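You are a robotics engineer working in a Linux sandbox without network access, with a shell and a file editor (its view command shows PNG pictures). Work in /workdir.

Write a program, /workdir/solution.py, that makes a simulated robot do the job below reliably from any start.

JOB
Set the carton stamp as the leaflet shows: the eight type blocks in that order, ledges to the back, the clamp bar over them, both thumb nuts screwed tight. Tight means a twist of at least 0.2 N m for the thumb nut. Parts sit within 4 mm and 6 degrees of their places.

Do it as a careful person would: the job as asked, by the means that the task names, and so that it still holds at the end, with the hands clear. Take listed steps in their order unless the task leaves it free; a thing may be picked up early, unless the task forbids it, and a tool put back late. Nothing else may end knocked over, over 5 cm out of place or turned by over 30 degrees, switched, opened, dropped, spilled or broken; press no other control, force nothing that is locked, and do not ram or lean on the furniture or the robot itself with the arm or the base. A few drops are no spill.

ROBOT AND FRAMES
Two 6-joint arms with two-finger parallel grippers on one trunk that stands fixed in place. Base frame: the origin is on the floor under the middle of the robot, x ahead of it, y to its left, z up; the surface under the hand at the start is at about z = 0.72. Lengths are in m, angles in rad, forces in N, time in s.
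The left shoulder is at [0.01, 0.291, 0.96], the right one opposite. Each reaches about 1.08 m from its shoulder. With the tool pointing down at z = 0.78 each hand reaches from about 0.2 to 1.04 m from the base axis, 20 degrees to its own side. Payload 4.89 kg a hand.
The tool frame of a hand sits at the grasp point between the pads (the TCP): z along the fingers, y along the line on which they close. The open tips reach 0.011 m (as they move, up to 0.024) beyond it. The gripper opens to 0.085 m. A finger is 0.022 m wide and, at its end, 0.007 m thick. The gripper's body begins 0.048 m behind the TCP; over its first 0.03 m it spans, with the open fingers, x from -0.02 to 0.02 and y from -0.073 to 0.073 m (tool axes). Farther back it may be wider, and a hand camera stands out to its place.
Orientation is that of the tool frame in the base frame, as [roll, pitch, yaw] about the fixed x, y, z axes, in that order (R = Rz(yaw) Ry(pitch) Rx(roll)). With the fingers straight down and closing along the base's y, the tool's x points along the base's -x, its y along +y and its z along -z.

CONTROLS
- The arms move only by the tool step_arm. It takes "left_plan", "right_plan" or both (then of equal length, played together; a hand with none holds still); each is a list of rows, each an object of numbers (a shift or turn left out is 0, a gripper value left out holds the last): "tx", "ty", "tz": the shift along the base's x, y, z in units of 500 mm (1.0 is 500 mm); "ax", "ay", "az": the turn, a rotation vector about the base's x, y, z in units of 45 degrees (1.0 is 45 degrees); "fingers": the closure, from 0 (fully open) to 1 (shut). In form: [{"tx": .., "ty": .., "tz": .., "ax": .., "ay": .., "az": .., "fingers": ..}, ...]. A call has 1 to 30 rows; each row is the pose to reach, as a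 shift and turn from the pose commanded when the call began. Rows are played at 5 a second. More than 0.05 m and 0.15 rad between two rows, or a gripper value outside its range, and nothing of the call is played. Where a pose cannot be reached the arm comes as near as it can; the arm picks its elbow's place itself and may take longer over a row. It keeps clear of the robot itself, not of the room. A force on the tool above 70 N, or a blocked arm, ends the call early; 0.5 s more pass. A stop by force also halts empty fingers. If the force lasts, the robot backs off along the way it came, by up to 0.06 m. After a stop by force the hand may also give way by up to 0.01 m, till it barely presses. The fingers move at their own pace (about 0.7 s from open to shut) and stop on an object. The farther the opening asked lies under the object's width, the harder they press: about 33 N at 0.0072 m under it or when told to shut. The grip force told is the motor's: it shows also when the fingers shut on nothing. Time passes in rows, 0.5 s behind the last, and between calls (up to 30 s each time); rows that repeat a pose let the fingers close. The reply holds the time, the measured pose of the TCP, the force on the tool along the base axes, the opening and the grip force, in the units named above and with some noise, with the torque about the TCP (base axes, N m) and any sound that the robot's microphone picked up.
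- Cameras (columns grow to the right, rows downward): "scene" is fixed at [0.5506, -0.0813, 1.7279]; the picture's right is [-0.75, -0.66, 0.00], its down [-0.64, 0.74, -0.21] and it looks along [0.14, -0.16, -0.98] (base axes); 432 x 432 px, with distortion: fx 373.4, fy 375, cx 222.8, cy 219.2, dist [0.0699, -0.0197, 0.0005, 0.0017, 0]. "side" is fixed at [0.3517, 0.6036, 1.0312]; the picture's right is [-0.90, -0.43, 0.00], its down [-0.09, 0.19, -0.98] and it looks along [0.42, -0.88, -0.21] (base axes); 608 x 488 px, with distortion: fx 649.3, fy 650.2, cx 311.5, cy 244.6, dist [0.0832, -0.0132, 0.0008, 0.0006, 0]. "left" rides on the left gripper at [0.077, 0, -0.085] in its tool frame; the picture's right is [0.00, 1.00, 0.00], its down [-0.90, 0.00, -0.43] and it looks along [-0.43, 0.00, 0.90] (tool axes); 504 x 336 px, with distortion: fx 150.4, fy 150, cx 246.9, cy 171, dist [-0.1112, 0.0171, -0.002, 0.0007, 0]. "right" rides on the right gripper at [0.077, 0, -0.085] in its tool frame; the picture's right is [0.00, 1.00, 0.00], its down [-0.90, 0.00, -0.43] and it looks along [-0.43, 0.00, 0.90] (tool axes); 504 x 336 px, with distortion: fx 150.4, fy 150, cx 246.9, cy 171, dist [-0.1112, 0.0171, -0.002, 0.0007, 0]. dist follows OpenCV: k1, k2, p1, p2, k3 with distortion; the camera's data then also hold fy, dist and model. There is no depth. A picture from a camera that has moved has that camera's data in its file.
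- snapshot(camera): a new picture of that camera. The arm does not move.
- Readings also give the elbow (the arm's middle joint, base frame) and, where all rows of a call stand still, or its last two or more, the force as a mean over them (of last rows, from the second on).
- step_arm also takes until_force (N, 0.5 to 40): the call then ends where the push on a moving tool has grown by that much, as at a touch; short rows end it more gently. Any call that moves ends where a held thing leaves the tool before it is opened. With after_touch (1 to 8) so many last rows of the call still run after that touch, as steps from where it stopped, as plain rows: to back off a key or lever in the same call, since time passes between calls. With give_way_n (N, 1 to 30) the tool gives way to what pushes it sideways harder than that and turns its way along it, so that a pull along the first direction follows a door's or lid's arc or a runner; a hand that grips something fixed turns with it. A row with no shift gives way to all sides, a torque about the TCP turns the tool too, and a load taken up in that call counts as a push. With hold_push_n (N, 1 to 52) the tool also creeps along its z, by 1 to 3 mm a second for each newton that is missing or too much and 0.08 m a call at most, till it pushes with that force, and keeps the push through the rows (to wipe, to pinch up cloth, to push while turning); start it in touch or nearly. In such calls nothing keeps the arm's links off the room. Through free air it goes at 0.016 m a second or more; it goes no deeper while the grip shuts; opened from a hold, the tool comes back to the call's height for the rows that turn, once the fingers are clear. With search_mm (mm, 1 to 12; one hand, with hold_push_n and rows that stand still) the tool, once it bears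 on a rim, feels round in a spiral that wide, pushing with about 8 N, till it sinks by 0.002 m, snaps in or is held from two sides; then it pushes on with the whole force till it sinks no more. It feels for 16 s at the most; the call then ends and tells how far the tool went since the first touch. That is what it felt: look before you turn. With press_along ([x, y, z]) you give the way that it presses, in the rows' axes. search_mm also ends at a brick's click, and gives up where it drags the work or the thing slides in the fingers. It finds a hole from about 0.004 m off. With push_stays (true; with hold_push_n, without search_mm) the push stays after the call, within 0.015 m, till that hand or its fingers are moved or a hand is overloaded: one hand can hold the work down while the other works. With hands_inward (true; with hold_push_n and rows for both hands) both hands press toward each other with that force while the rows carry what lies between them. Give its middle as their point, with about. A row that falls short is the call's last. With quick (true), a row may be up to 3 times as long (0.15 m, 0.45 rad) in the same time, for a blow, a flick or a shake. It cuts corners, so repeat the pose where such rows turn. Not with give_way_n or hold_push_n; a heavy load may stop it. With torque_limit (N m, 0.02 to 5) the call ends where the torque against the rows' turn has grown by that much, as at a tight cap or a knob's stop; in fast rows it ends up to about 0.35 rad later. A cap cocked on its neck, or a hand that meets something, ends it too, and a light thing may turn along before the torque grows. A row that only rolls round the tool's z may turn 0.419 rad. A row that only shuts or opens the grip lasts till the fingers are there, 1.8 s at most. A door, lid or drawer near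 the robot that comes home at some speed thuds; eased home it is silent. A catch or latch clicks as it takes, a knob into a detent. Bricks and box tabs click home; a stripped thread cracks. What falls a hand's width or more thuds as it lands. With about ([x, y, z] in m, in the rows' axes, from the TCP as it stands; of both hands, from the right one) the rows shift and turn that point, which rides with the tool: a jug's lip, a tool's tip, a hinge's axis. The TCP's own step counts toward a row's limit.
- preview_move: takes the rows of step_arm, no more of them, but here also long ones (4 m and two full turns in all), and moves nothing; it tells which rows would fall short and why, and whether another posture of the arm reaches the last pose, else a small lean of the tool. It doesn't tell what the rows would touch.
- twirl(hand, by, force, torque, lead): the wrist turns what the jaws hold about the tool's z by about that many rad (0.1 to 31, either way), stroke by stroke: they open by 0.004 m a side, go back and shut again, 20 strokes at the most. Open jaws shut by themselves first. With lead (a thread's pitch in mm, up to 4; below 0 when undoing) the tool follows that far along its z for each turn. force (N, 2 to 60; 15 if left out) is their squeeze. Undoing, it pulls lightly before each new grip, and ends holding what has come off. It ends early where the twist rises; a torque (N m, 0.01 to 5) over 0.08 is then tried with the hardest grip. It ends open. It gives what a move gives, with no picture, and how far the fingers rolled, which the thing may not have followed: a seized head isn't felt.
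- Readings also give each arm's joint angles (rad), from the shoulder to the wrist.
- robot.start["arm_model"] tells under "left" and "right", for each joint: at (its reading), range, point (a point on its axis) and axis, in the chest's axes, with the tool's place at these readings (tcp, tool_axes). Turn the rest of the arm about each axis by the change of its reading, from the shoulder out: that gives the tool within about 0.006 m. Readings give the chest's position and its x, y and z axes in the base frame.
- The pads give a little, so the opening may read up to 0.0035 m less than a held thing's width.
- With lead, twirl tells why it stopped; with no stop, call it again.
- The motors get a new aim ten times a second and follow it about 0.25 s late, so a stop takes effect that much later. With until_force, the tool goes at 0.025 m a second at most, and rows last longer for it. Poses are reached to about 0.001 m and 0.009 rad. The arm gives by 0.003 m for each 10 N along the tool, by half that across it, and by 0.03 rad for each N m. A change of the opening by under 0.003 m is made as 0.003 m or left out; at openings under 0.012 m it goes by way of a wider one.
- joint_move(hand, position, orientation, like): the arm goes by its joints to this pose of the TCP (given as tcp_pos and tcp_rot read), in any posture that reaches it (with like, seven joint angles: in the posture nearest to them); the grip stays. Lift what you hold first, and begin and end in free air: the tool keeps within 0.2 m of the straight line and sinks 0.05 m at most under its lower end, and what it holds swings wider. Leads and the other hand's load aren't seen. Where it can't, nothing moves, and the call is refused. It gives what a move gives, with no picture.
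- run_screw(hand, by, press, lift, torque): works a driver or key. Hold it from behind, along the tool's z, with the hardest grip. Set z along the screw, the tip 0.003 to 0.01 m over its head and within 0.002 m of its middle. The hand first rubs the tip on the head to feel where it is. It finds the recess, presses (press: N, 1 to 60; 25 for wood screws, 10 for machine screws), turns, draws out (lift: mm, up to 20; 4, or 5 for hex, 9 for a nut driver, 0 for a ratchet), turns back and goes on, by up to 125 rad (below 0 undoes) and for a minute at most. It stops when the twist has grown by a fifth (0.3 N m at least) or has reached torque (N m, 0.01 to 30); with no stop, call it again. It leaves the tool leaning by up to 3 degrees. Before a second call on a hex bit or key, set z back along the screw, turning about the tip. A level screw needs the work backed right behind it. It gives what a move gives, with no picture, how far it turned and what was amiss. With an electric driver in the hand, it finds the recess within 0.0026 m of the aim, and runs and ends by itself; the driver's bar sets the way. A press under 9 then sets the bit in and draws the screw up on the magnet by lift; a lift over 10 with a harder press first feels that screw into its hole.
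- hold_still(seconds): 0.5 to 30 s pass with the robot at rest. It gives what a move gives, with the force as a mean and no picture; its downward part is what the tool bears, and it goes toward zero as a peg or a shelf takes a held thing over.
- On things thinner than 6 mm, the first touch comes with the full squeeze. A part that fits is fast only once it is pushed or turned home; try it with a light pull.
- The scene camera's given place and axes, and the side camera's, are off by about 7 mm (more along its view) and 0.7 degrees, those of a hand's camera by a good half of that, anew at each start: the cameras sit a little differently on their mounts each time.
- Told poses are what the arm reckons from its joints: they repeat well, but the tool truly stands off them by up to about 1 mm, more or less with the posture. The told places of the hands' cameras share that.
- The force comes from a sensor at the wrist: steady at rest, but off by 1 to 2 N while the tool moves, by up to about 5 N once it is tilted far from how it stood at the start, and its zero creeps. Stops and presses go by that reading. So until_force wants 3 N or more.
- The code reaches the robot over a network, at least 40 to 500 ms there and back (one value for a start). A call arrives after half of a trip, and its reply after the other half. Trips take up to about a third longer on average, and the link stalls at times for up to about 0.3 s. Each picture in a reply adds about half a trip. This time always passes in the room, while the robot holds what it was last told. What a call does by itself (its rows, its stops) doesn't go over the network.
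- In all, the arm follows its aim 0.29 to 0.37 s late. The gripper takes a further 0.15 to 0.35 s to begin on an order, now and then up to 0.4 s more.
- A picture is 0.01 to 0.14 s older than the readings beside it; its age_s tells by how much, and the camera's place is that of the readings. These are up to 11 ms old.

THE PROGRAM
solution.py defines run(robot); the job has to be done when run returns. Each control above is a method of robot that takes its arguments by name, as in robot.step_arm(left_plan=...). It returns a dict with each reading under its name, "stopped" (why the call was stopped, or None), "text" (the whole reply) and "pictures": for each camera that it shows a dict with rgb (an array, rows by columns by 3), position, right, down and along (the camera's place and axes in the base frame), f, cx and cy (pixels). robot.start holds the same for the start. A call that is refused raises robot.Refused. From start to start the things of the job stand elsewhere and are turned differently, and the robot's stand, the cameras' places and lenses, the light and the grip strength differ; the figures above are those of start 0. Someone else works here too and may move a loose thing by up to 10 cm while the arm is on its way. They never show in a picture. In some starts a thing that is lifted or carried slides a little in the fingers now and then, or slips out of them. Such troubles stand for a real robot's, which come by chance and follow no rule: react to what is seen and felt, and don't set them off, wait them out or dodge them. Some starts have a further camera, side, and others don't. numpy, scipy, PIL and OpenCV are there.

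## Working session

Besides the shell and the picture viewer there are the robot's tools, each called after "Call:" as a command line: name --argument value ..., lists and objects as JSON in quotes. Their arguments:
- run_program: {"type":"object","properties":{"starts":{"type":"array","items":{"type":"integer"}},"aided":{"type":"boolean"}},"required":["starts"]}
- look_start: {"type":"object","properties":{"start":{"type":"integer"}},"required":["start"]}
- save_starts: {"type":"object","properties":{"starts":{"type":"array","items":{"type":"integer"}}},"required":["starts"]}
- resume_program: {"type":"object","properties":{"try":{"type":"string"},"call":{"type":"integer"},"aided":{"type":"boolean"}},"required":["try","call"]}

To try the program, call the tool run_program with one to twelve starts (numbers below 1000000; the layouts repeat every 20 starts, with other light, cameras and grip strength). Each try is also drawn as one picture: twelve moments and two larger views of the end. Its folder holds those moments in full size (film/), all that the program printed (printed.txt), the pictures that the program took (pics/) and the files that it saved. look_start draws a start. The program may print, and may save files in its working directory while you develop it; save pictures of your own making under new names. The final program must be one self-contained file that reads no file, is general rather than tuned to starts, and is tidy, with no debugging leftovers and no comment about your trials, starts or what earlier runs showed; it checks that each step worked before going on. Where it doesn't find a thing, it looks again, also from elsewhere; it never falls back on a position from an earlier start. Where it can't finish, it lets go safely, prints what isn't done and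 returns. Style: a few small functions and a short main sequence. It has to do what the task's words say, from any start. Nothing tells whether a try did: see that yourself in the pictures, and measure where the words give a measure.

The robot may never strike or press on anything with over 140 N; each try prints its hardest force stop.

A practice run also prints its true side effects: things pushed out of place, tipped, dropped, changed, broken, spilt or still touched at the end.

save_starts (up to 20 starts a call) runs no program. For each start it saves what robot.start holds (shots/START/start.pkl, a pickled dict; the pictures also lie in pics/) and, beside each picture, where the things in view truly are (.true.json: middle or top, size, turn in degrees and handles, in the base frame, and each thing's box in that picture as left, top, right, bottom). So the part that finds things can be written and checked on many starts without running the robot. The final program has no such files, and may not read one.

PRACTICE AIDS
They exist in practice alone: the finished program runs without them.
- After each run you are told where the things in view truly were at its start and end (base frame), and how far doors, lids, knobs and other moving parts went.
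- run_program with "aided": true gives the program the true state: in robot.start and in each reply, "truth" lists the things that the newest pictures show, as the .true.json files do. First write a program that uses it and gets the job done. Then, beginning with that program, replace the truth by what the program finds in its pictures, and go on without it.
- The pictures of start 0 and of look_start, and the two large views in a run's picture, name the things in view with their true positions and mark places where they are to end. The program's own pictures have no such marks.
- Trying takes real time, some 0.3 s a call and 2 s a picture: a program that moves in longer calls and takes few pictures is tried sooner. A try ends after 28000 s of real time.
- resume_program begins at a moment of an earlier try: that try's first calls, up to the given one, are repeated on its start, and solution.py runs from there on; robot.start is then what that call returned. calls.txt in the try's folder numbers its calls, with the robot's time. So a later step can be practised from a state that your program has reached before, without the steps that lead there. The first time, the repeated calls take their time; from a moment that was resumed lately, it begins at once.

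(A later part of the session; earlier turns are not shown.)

```bash
cd /workdir && cat src/a_geometry.py
```

```text
"""Set the carton stamp: eight type blocks, the clamp bar over their ledges, two thumb nuts.

Lengths are in mm and angles in rad. A pose is a 4x4 matrix in the stamp's frame: origin in the
middle of its top, x to the right, y to the back, z up. A box is the matrix that maps the cube
[-1, 1]^3 onto it. Each arm finds that frame with its own camera.
"""
from collections import namedtuple
from contextlib import suppress
from functools import lru_cache
from itertools import product

import cv2
import numpy as np
from numpy.linalg import inv, norm
from scipy.optimize import linear_sum_assignment
from scipy.spatial.transform import Rotation

RANDOM = np.random.default_rng(0)
WOOD, RED, BRASS, STEEL, BOARD, TABLE, OTHER = range(7)


class Failure(Exception):
    """The job cannot be finished."""


class Retry(Exception):
    """A step did not work: look again and have another go."""


# ---------------------------------------------------------------- geometry

def frame(shift=(0, 0, 0), turn=(0, 0, 0)):
    """Pose, or poses, from a shift and a rotation vector."""
    shift, turn = np.broadcast_arrays(np.array(shift, float), np.array(turn, float))
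    pose = np.tile(np.eye(4), shift.shape[:-1] + (1, 1))
    pose[..., :3, :3], pose[..., :3, 3] = Rotation.from_rotvec(turn.copy()).as_matrix(), shift
    return pose


def up(height):
    return frame((0, 0, height))


def yaw(angles):
    return frame(turn=np.multiply.outer(angles, (0, 0, 1)))


def turn_of(pose):
    return Rotation.from_matrix(pose[..., :3, :3]).as_rotvec()


def parts_of(pose):
    """The shift and the rotation vector in one row."""
    return np.concatenate([pose[..., :3, 3], turn_of(pose)], -1)


def apply(pose, points):
    return points @ np.swapaxes(pose[..., :3, :3], -1, -2) + pose[..., None, :3, 3]


def unit(vectors):
    return vectors / (norm(vectors, axis=-1, keepdims=True) + 1e-12)


def box(x, y, z):
    low, high = np.array([x, y, z], float).T
    return frame((low + high) / 2) @ np.diag([*abs(high - low) / 2, 1])


def clearance(points, boxes, far=100):
    """Distance of each point from the nearest box, below zero inside one, and at most far."""
    flat = np.ascontiguousarray(points.reshape(-1, 3).T, np.float32)
    least = np.full(flat.shape[1], far, np.float32)
    boxes = np.float32(boxes).reshape(-1, 4, 4)
    halves = norm(boxes[:, :3, :3], axis=1)[..., None]
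    axes = boxes[:, :3, :3].transpose(0, 2, 1) / halves
    middles = axes @ boxes[:, :3, 3:]
    for first in range(0, len(least), 8000):
        some, part = flat[:, first:first + 8000], least[first:first + 8000]
        low, high = some.min(1, keepdims=True), some.max(1, keepdims=True)
        near = (abs(axes @ (low + high) / 2 - middles) - abs(axes) @ (high - low) / 2 - halves < far).all((1, 2))
        for axis, middle, half in zip(axes[near], middles[near], halves[near]):
            np.minimum(part, (abs(axis @ some - middle) - half).max(0), out=part)
    return least.reshape(points.shape[:-1])


def cast(eye, rays, boxes):
    """For each ray, at what multiple of it it has passed through a box, and through which."""
    rays = np.ascontiguousarray(rays.T, np.float32)
    reach, which = np.full(rays.shape[1], 1e4, np.float32), np.full(rays.shape[1], -1)
    for index, back in enumerate(inv(boxes)):
        start = np.float32(apply(back, eye)).T
        pace = 1 / (np.float32(back[:3, :3]) @ rays + 1e-20)
        middle, half = -start * pace, abs(pace)
        leave = (middle + half).min(0)
        hit = ((middle - half).max(0) < leave) & (leave > 0) & (leave < reach)
        reach[hit], which[hit] = leave[hit], index
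    return reach, which


def oblong(x, y):
    return [(x[0], y[0]), (x[1], y[0]), (x[1], y[1]), (x[0], y[1])]


def circle(radius, x=0, y=0, corners=12):
    angles = np.linspace(0, 2 * np.pi, corners, endpoint=False)
    return np.c_[x + radius * np.cos(angles), y + radius * np.sin(angles)]


def mirrored(half):
    return half + [(-x, y) for x, y in half[::-1]]


def nodes(low, high, step):
    """Sample places over a span, closer together at its ends, each with its share of the span."""
    place, share = np.polynomial.legendre.leggauss(int(np.ceil((high - low) / step)))
    return list(zip(low + (place + 1) * (high - low) / 2, share * (high - low) / 2))


class Shape:
    """A body of upright prisms (outlines, bottom, top, material), sampled on its faces and edges.

    Outlines run anticlockwise, those of holes clockwise."""

    def __init__(self, prisms, step=4):
        faces, edges, corners, self.boxes, self.layers = [], [], [], [], []
        for outlines, bottom, top, material in prisms:
            low, high = np.vstack(outlines).min(0), np.vstack(outlines).max(0)
            plan = np.zeros(np.int32(8 * (high - low + 2))[::-1], np.uint8)
            cv2.fillPoly(plan, [np.int32(np.rint(8 * (line - low + 1))) for line in outlines], 1)
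            self.layers.append((plan.T > 0, low - 1, bottom, top))
            self.boxes.append(box(*zip(low, high), (bottom, top)))
            corners += [(*corner, z) for z in (bottom, top) for corner in np.vstack(outlines)]
            faces += [(x, y, z, 0, 0, way * dx * dy, material) for z, way in ((top, 1), (bottom, -1))
                      for x, dx in nodes(low[0], high[0], step / 2) for y, dy in nodes(low[1], high[1], step / 2)]
            for line in map(np.array, outlines):
                for before, a, b in zip(np.roll(line, 1, 0), line, np.roll(line, -1, 0)):
                    along, length = np.r_[unit(b - a), 0], norm(b - a)
                    out, last = np.cross(along, (0, 0, 1)), np.cross([*unit(a - before), 0], (0, 0, 1))
                    if material == RED or np.ptp(line, axis=0).max() > 20:
                        faces += [(*(a + s * along[:2]), z, *out * ds * dz, material)
                                  for s, ds in nodes(0, length, step) for z, dz in nodes(bottom, top, step)]
                    edges += [((*(a + s * along[:2]), z), along, out, (0, 0, way)) for z, way in ((top, 1), (bottom, -1))
                              for s in np.linspace(0, length, int(1.5 * length / step) + 3)[1:-1]]
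                    edges += [((*a, z), (0, 0, 1), out, last) for z in np.arange(bottom + 2, top - 1, step / 1.5)]
        faces = np.array(faces)
        skin = 0.2 * unit(faces[:, 3:6])
        faces = faces[self.contains(faces[:, :3] - skin) & ~self.contains(faces[:, :3] + skin)]
        self.points = np.float32(np.c_[faces[:, :3], np.ones(len(faces))].T)
        self.planes = np.float32(np.c_[faces[:, 3:6], -(faces[:, :3] * faces[:, 3:6]).sum(1)].T)
        self.materials, self.material = np.float32(faces[:, 6]), prisms[0][3]
        core = apply(np.array(self.boxes[:2]), np.array(list(product((-0.5, 0, 0.5), repeat=3))))
        self.core = core[self.contains(core)][::2]
        self.corners, self.edges = np.array(corners), np.array(edges, float).transpose(1, 0, 2)

    def contains(self, points):
        inside = False
        for plan, origin, bottom, top in self.layers:
            cell = np.int32(np.rint(8 * (points[..., :2] - origin))).clip(0, np.subtract(plan.shape, 1))
            inside = inside | plan[cell[..., 0], cell[..., 1]] & (points[..., 2] > bottom) & (points[..., 2] < top)
        return inside


# ---------------------------------------------------------------- the things of the job

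# The type as the leaflet shows it from left to right: each block's width and its raised sign.
ARROW = [(1.3, -6.5), (1.3, 3.2), (5.8, 3.2), (0, 11.5), (-5.8, 3.2), (-1.3, 3.2), (-1.3, -6.5)]
TYPE = {
    "arrows": (28, [oblong((-12, 12), (-11.5, -9))] + [[(x + dx, y) for x, y in ARROW] for dx in (-6.3, 6.3)]),
    "L": (18, [[(-7, -11.5), (7, -11.5), (7, 11.5), (3.5, 11.5), (3.5, -8), (-7, -8)]]),
    "I": (13, [oblong((-1.75, 1.75), (-11.5, 11.5))]),
    "G": (22, [[(-5.8, 4.8), (-2.6, 7.1), (0, 7.8), (3.7, 5.8), (5.4, 0), (3.7, -5.8), (0, -7.8), (-5.7, -5.8),
                (-5.7, -2.7), (-0.6, -2.7), (-0.6, 0.8), (-9.1, 0.8), (-9.1, -8.2), (0, -11.4), (3.6, -10.5),
                (7.2, -7.2), (9, 0), (7.2, 7), (3.6, 10.4), (0, 11.4), (-3.6, 10.6), (-8, 7.4)]]),
    "A": (24, [mirrored([(4.7, -5.7), (6.8, -11.6), (10, -10.4), (2.6, 11.5)]), [(0, 8), (3.4, -2.2), (-3.4, -2.2)]]),
    "R": (21, [[(-1.8, 11.3), (-7, 8.4), (-8.5, 4.5), (-7, 0.8), (-2.8, -2), (-8.6, -9.6), (-6, -11.6), (1.2, -2.5),
                (5, -2.5), (5, -11.5), (8.5, -11.5), (8.5, 11.5)],
               [(5, 1), (-0.8, 1.1), (-4, 2.7), (-4.8, 4.5), (-4, 6.4), (-0.8, 7.9), (5, 8)]]),
    "F": (20, [[(4.5, -11.5), (8, -11.5), (8, 11.5), (-8, 11.5), (-8, 8), (4.5, 8), (4.5, 2), (-5.3, 2),
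                (-5.3, -1.3), (4.5, -1.3)]]),
    "wine glass": (26, [mirrored([(6, -11.5), (6, -9), (1.3, -9), (1.3, -1.2), (4.5, 0.3), (7.3, 3), (8.5, 6.8),
                                  (7.8, 11.5)])]),
}
POCKET_END, STUD_X, STUD_Y = 87.2, 124, 14.2


def type_block(width, sign):
    across = (-width / 2, width / 2)
    return Shape([([oblong(across, (-14, 14))], -13.5, 13.5, WOOD), ([oblong(across, (14, 22))], -13.5, -5.5, WOOD),
                  (sign, 13.5, 16, RED)])


# A part's origin is the middle of what the fingers take: a block's body, the bar's fin, the nut.
SHAPES = {name: type_block(*block) for name, block in TYPE.items()}
SHAPES["bar"] = Shape([([oblong((-139, 139), (-21, 21))] + [circle(3.5, x)[::-1] for x in (-STUD_X, STUD_X)],
                        -11, -6, STEEL), ([oblong((-45, 45), (-6, 6))], -6, 6, STEEL)], step=10)
SHAPES["nut"] = Shape([([circle(12.7, corners=24), circle(3)[::-1]], -2.4, 6, BRASS),
                       ([circle(7.5), circle(3)[::-1]], -6, -2.4, BRASS)])
STAMP = Shape([([oblong((-142, 142), (-42, 42)), oblong((-POCKET_END, POCKET_END), (-36.7, 0.4))[::-1]],
                -27, 0, OTHER)], step=10)
WORK_BOARD = Shape([([oblong((-280, 280), (-155, 165))], -39, -27, BOARD)], step=20)

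# Where the parts belong; the blocks are packed against the pocket's left end.
WIDTHS = np.array([width for width, _ in TYPE.values()])
SLOTS = {name: frame((x - POCKET_END, -22.15, 6.5)) for name, x in zip(TYPE, WIDTHS.cumsum() - WIDTHS / 2)}
BAR_SEAT = frame((0, STUD_Y, 12))
NUT_SEATS = [frame((x, STUD_Y, 12)) for x in (-STUD_X, STUD_X)]

FIXTURES = [
    (box((-700, 700), (-450, 450), (-139, -39)), TABLE),
    (box((-280, 280), (-155, 165), (-39, -27)), BOARD),
    (box((-142, 142), (-42, 42), (-27, -7)), OTHER),  # the stamp, and the long rims of its pocket
    (box((-142, 142), (-42, -36.7), (-27, 0)), OTHER),
    (box((-142, 142), (0.4, 42), (-27, 0)), OTHER),
    (box((-255, -185), (70, 140), (-27, -14)), WOOD),  # the dish and its ball
    (box((-245, -195), (80, 130), (-14, 19)), RED),
    (frame((0, 182, -39), (-0.58, 0, 0)) @ box((-260, 260), (0, 60), (0, 330)), STEEL),  # the leaflet
]
for end in (-1, 1):
    FIXTURES += [
        (box((end * POCKET_END, end * 142), (-42, 42), (-27, 0)), OTHER),
        (box((end * STUD_X - 3, end * STUD_X + 3), (STUD_Y - 3, STUD_Y + 3), (0, 17)), OTHER),
        (box((end * 142, end * 155), (-25, 25), (-27, -17)), WOOD),  # the cleats
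        (box((end * 95, end * 137), (42, 55), (-27, -17)), WOOD),
        (box((end * 95, end * 137), (-55, -42), (-27, -17)), WOOD),
    ]
SOLIDS = [solid for solid, _ in FIXTURES]


def tip_reach(opening):
    """How far the finger tips stand beyond the TCP."""
    return np.sqrt(57.15 ** 2 - (opening / 2 - 5.4) ** 2) - 32.8


def finger_boxes(opening):
    """The gripper's body, then two by two the fingers' links, shanks and tips, in the tool's frame."""
    tip, half = tip_reach(opening), opening / 2
    span = max(half + 31, 62)
    pieces = ((18, min(half, 20), span, -48, tip - 58), (18, min(half, 28), half + 31, tip - 58, tip - 42),
              (11, half, half + 14, tip - 42, tip - 20), (11, half, half + 7.5, tip - 20, tip))
    return [box((-20, 20), (-span, span), (-90, -48))] + [
        box((-wide, wide), (side * inner, side * outer), z) for wide, inner, outer, *z in pieces for side in (-1, 1)]
```

```bash
cd /workdir && cat src/b_vision.py
```

```text
# ---------------------------------------------------------------- seeing

Reading = namedtuple("Reading", "pose score colour edges")


class View:
    """A hand camera's picture, freed of distortion, with the places of camera and tool."""

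    def __init__(self, arm, picture, tool, opening):
        image = np.float32(picture["rgb"])
        lens = np.array([[picture["f"], 0, picture["cx"]], [0, picture.get("fy", picture["f"]), picture["cy"]],
                         [0, 0, 1]])
        self.lens = lens + [[0, 0, 40], [0, 0, 25], [0, 0, 0]]
        u, v = cv2.initUndistortRectifyMap(lens, np.array(picture.get("dist", np.zeros(5)), float), None, self.lens,
                                           (image.shape[1] + 80, image.shape[0]), cv2.CV_32FC1)
        self.image = cv2.remap(image, u, v, cv2.INTER_CUBIC, borderMode=cv2.BORDER_REPLICATE).clip(0, 255)
        inside = (u > 3) & (v > 3) & (u < image.shape[1] - 4) & (v < image.shape[0] - 4)
        self.valid = np.pad(np.float32(inside[4:-4, 4:-4]), 4)
        axes = np.column_stack([picture["right"], picture["down"], picture["along"]])
        self.told = frame(1000 * np.array(picture["position"]), turn_of(axes))
        self.arm, self.tool, self.fingers = arm, tool, tool @ finger_boxes(opening)

    @property
    def pose(self):
        return self.arm.base @ self.told @ self.arm.mount

    def expect(self, scene):
        """Per pixel, how deep the camera sees into a scene of (box, material), and what it meets."""
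        v, u = np.indices(self.valid.shape)[:, ::2, ::2] + 0.5
        rays = np.stack([u, v, np.ones_like(u)], -1).reshape(-1, 3) @ (self.pose[:3, :3] @ inv(self.lens)).T
        boxes, materials = zip(*scene, *[(finger, OTHER) for finger in self.arm.base @ self.fingers])
        depth, which = cast(self.pose[:3, 3], rays, boxes)
        return [cv2.resize(np.float32(layer).reshape(u.shape), self.valid.shape[::-1], interpolation=cv2.INTER_NEAREST)
                for layer in (depth, np.array(materials)[which])]

    def light(self):
        return (cv2.GaussianBlur(self.image, (0, 0), 0.8) + 2) ** 2.2

    def weigh(self, scene):
        """Note per pixel how much its colour speaks for each material, unless the scene explains it."""
        hue, tint = hue_and_tint(self.light() / self.arm.white)
        hue /= self.arm.board_hue

        def over(value, limit, width):
            return np.clip((value - limit) / width + 0.5, 0, 1)

        red = over(-hue, -0.3, 0.3) * over(tint, 0.5, 0.2)
        brass = over(tint + 0.55 * hue, 1.33, 0.06) * over(tint, 0.6, 0.2)
        wood = over(hue, 0.58, 0.12) * over(-hue - 0.3 * tint, -1.12, 0.08) * over(tint, 0.4, 0.2) * (1 - brass)
        brass = np.maximum(brass, 0.6 * over(self.image[..., 1], 240, 20))
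        steel = over(-tint, -0.3, 0.2)
        layers = np.array([2 * wood + 0.7 * red - 1, 3 * red + 0.3 * wood - 1, 2 * brass - 1, 2 * steel - 1])
        depth, behind = self.expect(scene)
        for layer, alike in zip(layers, ((WOOD, RED), (RED,), (BRASS, RED), (STEEL, TABLE))):
            layer[np.isin(behind, alike) & (layer > 0)] *= 0.15
        self.evidence, self.depth = np.float32(np.vstack(layers)), depth * self.valid


def hue_and_tint(light):
    red, green, blue = np.moveaxis(light, -1, 0)
    return (green - blue) / np.maximum(red - blue, 1e-3), 1 - blue / red


def project(view, to_camera, points):
    """Columns, rows and depths of points (4 by n) under one or many poses in the camera's frame."""
    rows = np.float32(view.lens @ to_camera[..., :3, :]).reshape(-1, 3, 4).transpose(1, 0, 2)
    u, v, depth = (rows.reshape(-1, 4) @ points.reshape(4, -1)).reshape(3, -1, points.shape[-1])
    depth = np.maximum(depth, 1)
    return u / depth, v / depth, depth


def sample(view, to_camera, points, materials):
    """What the view says for each point being of its material, and whether it sees that place."""
    u, v, depth = project(view, to_camera, points)
    seen = depth < cv2.remap(view.depth, u, v, cv2.INTER_NEAREST)
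    return cv2.remap(view.evidence, u, v + materials * len(view.depth), cv2.INTER_LINEAR) * seen, seen


def match(shape, poses, views):
    """For each pose: the area of the shape that the views bear out, and the area that they see."""
    agreed, area = np.zeros((2, len(poses)))
    stride = 3 if len(poses) > 500 else 1
    for view in views:
        to_camera = inv(view.pose) @ poses
        eyes = np.c_[-np.einsum("ni,nij->nj", to_camera[:, :3, 3], to_camera[:, :3, :3]), np.ones(len(poses))]
        for some in (slice(first, first + 54) for first in range(0, len(poses), 54)):
            weight = np.maximum(np.float32(stride * unit(eyes[some])) @ shape.planes[:, ::stride], 0)
            facing = np.flatnonzero(weight.any(0))
            evidence, seen = sample(view, to_camera[some], shape.points[:, stride * facing], shape.materials[stride * facing])
            weight = weight.take(facing, 1)
            agreed[some] += (weight * evidence).sum(1)
            area[some] += (weight * seen).sum(1)
    return agreed, area


def climb(score, poses, spread, rounds, keep=1):
    """Improve poses by ever smaller random steps, dropping the worse half each round; best first."""
    for spread in np.outer(0.8 ** np.arange(rounds), spread):
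        steps = RANDOM.normal(size=(len(poses), max(6, 160 // len(poses)), 6)) * spread
        steps *= RANDOM.random(steps.shape) < 0.6
        steps[:, 0] = 0
        trials = np.repeat(poses, steps.shape[1], 0) @ frame(*np.hsplit(steps.reshape(-1, 6), 2))
        scores = score(trials).reshape(len(poses), -1)
        order = np.argsort(-scores.max(1))[:max(keep, len(poses) // 2)]
        poses = trials[order * steps.shape[1] + scores.argmax(1)[order]]
    return poses


def visible_edges(view, shape, to_camera, blockers):
    """Points on the shape's edges that the camera should see, their pixels, and the way across each edge."""
    points, along, first, second = shape.edges
    sight = unit(inv(to_camera)[:3, 3] - points)
    a, b = (first * sight).sum(1), (second * sight).sum(1)
    if shape in (STAMP, WORK_BOARD):
        visible = (a < 0) & (second[:, 2] > 0)
    else:
        visible = (a * b < 0) | ((np.minimum(a, b) > 0.15) & ((first * second).sum(1) < 0.5))
    visible &= ~shape.contains(points + np.multiply.outer((1, 2.5, 5, 9, 15), sight)).any(0)
    visible &= cast(np.zeros(3), apply(to_camera, points), blockers)[0] > 0.99
    points, along = np.c_[points, np.ones(len(points))].T, np.c_[along, np.zeros(len(points))].T
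    place, ahead = (np.vstack(project(view, to_camera, p)[:2]).T for p in (points, points + along))
    visible &= pixels(view.valid, place[None])[0] > 0.9
    visible[0] |= not visible.any()
    return points[:, visible], place[visible], unit(ahead - place)[visible, ::-1] * (1, -1)


def pixels(image, places):
    return cv2.remap(image, np.ascontiguousarray(places, np.float32), None, cv2.INTER_CUBIC)


def find_edges(view, shape, to_camera, blockers, span):
    """Seek the visible edges within span pixels: their points, where they are seen, the way across, if found."""
    points, place, across = visible_edges(view, shape, to_camera, blockers)
    offsets = np.arange(-span - 1, span + 1.01, 0.25)
    line = place[:, None] + across[:, None] * offsets[:, None]
    profile = sum(pixels(view.image, line + across[:, None, ::-1] * (k, -k)) for k in (-1, 0, 1)) / 3
    slope, offsets = norm(profile[:, 6:] - profile[:, :-6], axis=2), offsets[4:-4]
    left, middle, right = slope[:, :-2], slope[:, 1:-1], slope[:, 2:]
    noise = 3 + 0.03 * profile.mean((1, 2))[:, None]
    peaks = middle * (middle > np.maximum(np.maximum(left, right), noise)) * np.exp(-0.5 * (offsets / span) ** 2)
    fine = offsets + 0.125 * (left - right) / np.minimum(left - 2 * middle + right, -1e-6)
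    return points, place + across * np.take_along_axis(fine, peaks.argmax(1)[:, None], 1), across, peaks.any(1)


def fit_edges(sightings, doubt, spans):
    """Find the corrections, each about as large as its doubt, that lay model edges on those seen.

    sightings(corrections) lists (view, shape, shape's pose for the camera, boxes in the way).
    Returns the corrections and the share of the edges that then fit."""
    doubt, x = np.array(doubt, float), np.zeros(len(doubt))
    for span in spans:
        edges = [find_edges(*sighting, span) for sighting in sightings(x * doubt)]

        def misses(x):
            return np.concatenate([((np.vstack(project(view, pose, points)[:2]).T - found) * across).sum(1)[good]
                                   for (view, _, pose, _), (points, found, across, good) in zip(sightings(x * doubt), edges)])

        miss = misses(x)
        slope = np.column_stack([(misses(x + step) - miss) / 0.02 for step in 0.02 * np.eye(len(x))])
        for _ in range(8):
            weighted = slope.T / (max(0.3, span / 6) ** 2 + miss ** 2) / 4
            step = -np.linalg.solve(weighted @ slope + np.eye(len(x)), weighted @ miss + x)
            x, miss = x + step, miss + slope @ step
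    return x * doubt, (abs(miss) < 0.7).sum() / sum(len(edge[3]) for edge in edges)


def find_board(view):
    """The rough pose of the stamp in the base frame: a dark bar on a light board on a grey table."""
    red, _, blue = np.moveaxis(cv2.GaussianBlur(view.image, (0, 0), 1.5), -1, 0)
    warmth = np.uint8((red - blue / 2).clip(0, 255))
    view.evidence = np.float32(np.tanh((warmth - cv2.threshold(warmth, 0, 1, cv2.THRESH_OTSU)[0]) / 15))
    view.depth = view.expect([])[0] * view.valid
    x, y = np.mgrid[-320:321:16, -195:206:16].reshape(2, -1)
    on_stamp, on_board = (abs(x) < 142) & (abs(y) < 42), (abs(x) < 280) & (abs(y - 5) < 160)
    points = np.float32([x, y, np.where(on_stamp, 0, -27), np.ones(len(x))])
    signs = np.where(on_stamp, -3, np.where(on_board, 1, -1))
    guesses = RANDOM.uniform((500, -350, 759, 0, 0, -2.8), (1000, 350, 759, 0, 0, -0.4), (600, 6))

    def score(poses):
        return sample(view, inv(view.told) @ poses, points, 0)[0] @ signs / abs(signs).sum()

    best = climb(score, frame(guesses[:, :3], guesses[:, 3:]), (30, 30, 0, 0, 0, 0.12), 16)
    return best[0] if score(best)[0] > 0.35 else None


def calibrate(arm, views):
    """Fit the stamp's place and the camera's mount to the views, and learn the camera's colours."""
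    def sightings(x):
        cameras = [inv(view.told @ arm.mount @ frame(x[:3], x[3:6])) for view in views]
        stamp, board = inv(arm.base) @ frame(x[6:9], x[9:12]), frame((*x[12:14], 0), (0, 0, x[14]))
        return [(view, shape, camera @ pose, camera @ [*view.fingers, stamp @ STAMP.boxes[0]])
                for view, camera in zip(views, cameras) for shape, pose in ((STAMP, stamp), (WORK_BOARD, stamp @ board))]

    x, fitting = fit_edges(sightings, [4] * 3 + [0.008] * 3 + [10, 10, 10, 0.002, 0.002, 0.03, 0.5, 0.5, 0.003],
                           (14, 10, 7, 5, 3, 2, 1.5))
    arm.mount, arm.base = arm.mount @ frame(x[:3], x[3:6]), inv(frame(x[6:9], x[9:12])) @ arm.base
    light = np.array([view.light() for view in views])
    behind = np.array([view.expect(FIXTURES)[1] for view in views])
    arm.white = np.float32(np.median(light[behind == TABLE], 0) * (1.12, 1, 0.9))
    arm.board_hue = np.median(hue_and_tint(light[behind == BOARD] / arm.white)[0])
    return fitting


def spots(views, material):
    """Places where the views agree on seeing the material, the likeliest first."""
    grid = np.mgrid[-480:481:5, -340:186:5, -33:22:6].astype(np.float32)
    points = np.vstack([grid, np.ones_like(grid[:1])]).reshape(4, grid.shape[1], -1)
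    votes = [sample(view, inv(view.pose), points, material) for view in views]
    belief = (sum(vote for vote, _ in votes) - 1) / (sum(seen for _, seen in votes) + 1)
    grid = np.moveaxis(grid, 0, -1)
    belief = np.where(clearance(grid, SOLIDS) > 2, belief.reshape(grid.shape[:3]), -1)
    belief, found = cv2.blur(belief, (3, 3)), []
    belief, grid = (belief[..., 1:] + belief[..., :-1]) / 2, (grid[:, :, 1:] + grid[:, :, :-1]) / 2
    while belief.max() > -0.1 and len(found) < 20:
        peak = grid.reshape(-1, 3)[belief.argmax()]
        near = norm((grid - peak)[..., :2], axis=-1) < 28
        found.append(np.average(grid[near], 0, (belief[near] - belief.max() + 0.5).clip(0)))
        belief[near] = -1
    return found


def misfit(shape, poses, solids):
    """How far the shape is from resting on a solid in each pose: floating above all, or sunk into one."""
    room = clearance(apply(poses, np.vstack([shape.core, shape.corners])), solids)
    return (abs(room.min(1)) - 0.5).clip(0) - 0.5 * room[:, :len(shape.core)].clip(-2, 0).sum(1)


def rested(shape, pose):
    """The pose laid flat on what is under it, if it is nearly so."""
    axis = abs(pose[2, :3]).argmax()
    lean = np.cross(pose[:3, axis] * np.sign(pose[2, axis]), (0, 0, 1))
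    flat = frame(pose[:3, 3], lean) @ frame(turn=turn_of(pose))
    heights = [height for height in (-39, -27, -7, 0) if abs(apply(flat, shape.corners)[:, 2].min() - height) < 1.5]
    if not heights or abs(apply(flat, shape.corners) - apply(pose, shape.corners)).max() > 2:
        return pose
    return up(heights[0] - apply(flat, shape.corners)[:, 2].min()) @ flat


def polish(shape, pose, views, solids, doubt=(2, 2, 2, 0.08, 0.08, 0.08)):
    """The pose refined by the shape's edges, and the share of them that fit."""
    def sightings(x):
        return [(view, shape, inv(view.pose) @ pose @ frame(x[:3], x[3:]),
                 inv(view.pose) @ [*(view.arm.base @ view.fingers), *solids]) for view in views]

    x, fitting = fit_edges(sightings, doubt, (2.5, 1.5, 1.2))
    return pose @ frame(x[:3], x[3:]), fitting


def recognise(names, guess, views, solids):
    """For each of the named shapes: its best pose near the guess, a score, and whether it is credible."""
    shape = SHAPES[names[len(names) // 2]]
    size = abs(shape.corners).max()
    solids = [solid for solid in solids if clearance(guess[None, :3, 3], [solid])[0] < 2 * size + 10]

    def score(poses):
        return match(shape, poses, views)[0] / len(views) - 60 * misfit(shape, poses, solids)

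    flat = yaw(RANDOM.uniform(0, 2 * np.pi, 400))
    if names == ["bar"]:
        poses, spread = flat @ frame(np.outer(RANDOM.uniform(-120, 120, 400), (1, 0, 0))), (20, 6, 4, .04, .02, .08)
    else:
        sides = frame(turn=Rotation.create_group("O").as_rotvec())
        poses = np.concatenate([flat[:100], flat[100:] @ sides[np.arange(300) % 24],
                                frame(turn=Rotation.random(300, RANDOM).as_rotvec())])
        spread = (4, 4, 4, 0.2, 0.2, 0.2)
    poses = climb(score, np.array([guess, *(frame(guess[:3, 3]) @ poses)]), spread, 7, keep=12)
    poses = (poses[:, None] @ frame(turn=[(0, 0, 0), (0, 0, np.pi), (np.pi, 0, 0)])).reshape(-1, 4, 4)
    readings = {}
    for name in names:
        shape = SHAPES[name]
        best = climb(score, poses, np.multiply(spread, 0.4), 8, keep=3)[0]
        ways = [guess, best] + [best @ frame((0, 0, 3.6), (np.pi, 0, 0))] * (name == "nut")
        if name == "bar":  # as grey as the table, so its edges have to decide
            ways += list(best @ frame(turn=np.outer((-0.4, -0.2, 0.2, 0.4), (1, 0, 0))))
            for _ in range(2):
                ways = [track(shape, way, views, solids, (5, 3, 5, 0.1, 0.02, 0.01)).pose for way in ways]
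        fits, fitting = map(np.array, zip(*[polish(shape, way, views, solids) for way in ways]))
        scores, (agreed, area) = score(fits) + (8000 if name == "bar" else 400) * fitting, match(shape, fits, views)
        k = scores.argmax()
        readings[name] = Reading(rested(shape, fits[k]), scores[k], agreed[k] / (area[k] + 1), fitting[k])
    return readings


def follow_stamp(arm, views, solids):
    """Correct the arm's idea of where the stamp is, which lies a little loose. solids(view) may hide its edges."""
    def sightings(x):
        return [(view, STAMP, inv(view.pose) @ frame((*x[:2], 0), (0, 0, x[2])),
                 inv(view.pose) @ [*(arm.base @ view.fingers), *solids(view)]) for view in views]

    x, _ = fit_edges(sightings, (1, 1, 0.005), (5, 3, 1.5, 1.2))
    arm.base = inv(frame((*x[:2], 0), (0, 0, x[2]))) @ arm.base


def track(shape, pose, views, solids, doubt):
    """Find a part by its edges, given about how far off the pose it may be along and about its axes."""
    outlines = [visible_edges(view, shape, inv(view.pose) @ pose, inv(view.pose) @ [*(view.arm.base @ view.fingers), *solids])
                for view in views]
    images = [np.sqrt(cv2.GaussianBlur(view.image, (0, 0), 0.7) + 4) for view in views]

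    def score(poses):
        total = 0
        for view, image, (points, _, across) in zip(views, images, outlines):
            place = np.stack(project(view, inv(view.pose) @ poses, points)[:2], -1)
            contrast = norm(pixels(image, place + across) - pixels(image, place - across), axis=-1)
            total += (contrast / (contrast + 0.8)).mean(1) / len(views)
        return total - 0.01 * norm(parts_of(inv(pose) @ poses) / doubt, axis=1)

    steps = RANDOM.normal(size=(300, 6)) * doubt * np.linspace(0, 2.5, 300)[:, None]
    best = climb(score, pose @ frame(*np.hsplit(steps, 2)), np.multiply(doubt, 0.5), 9, keep=3)[0]
    fit, fitting = polish(shape, best, views, solids, doubt)
    agreed, area = match(shape, fit[None], views)
    return Reading(fit, agreed[0], agreed[0] / (area[0] + 1), fitting)
```

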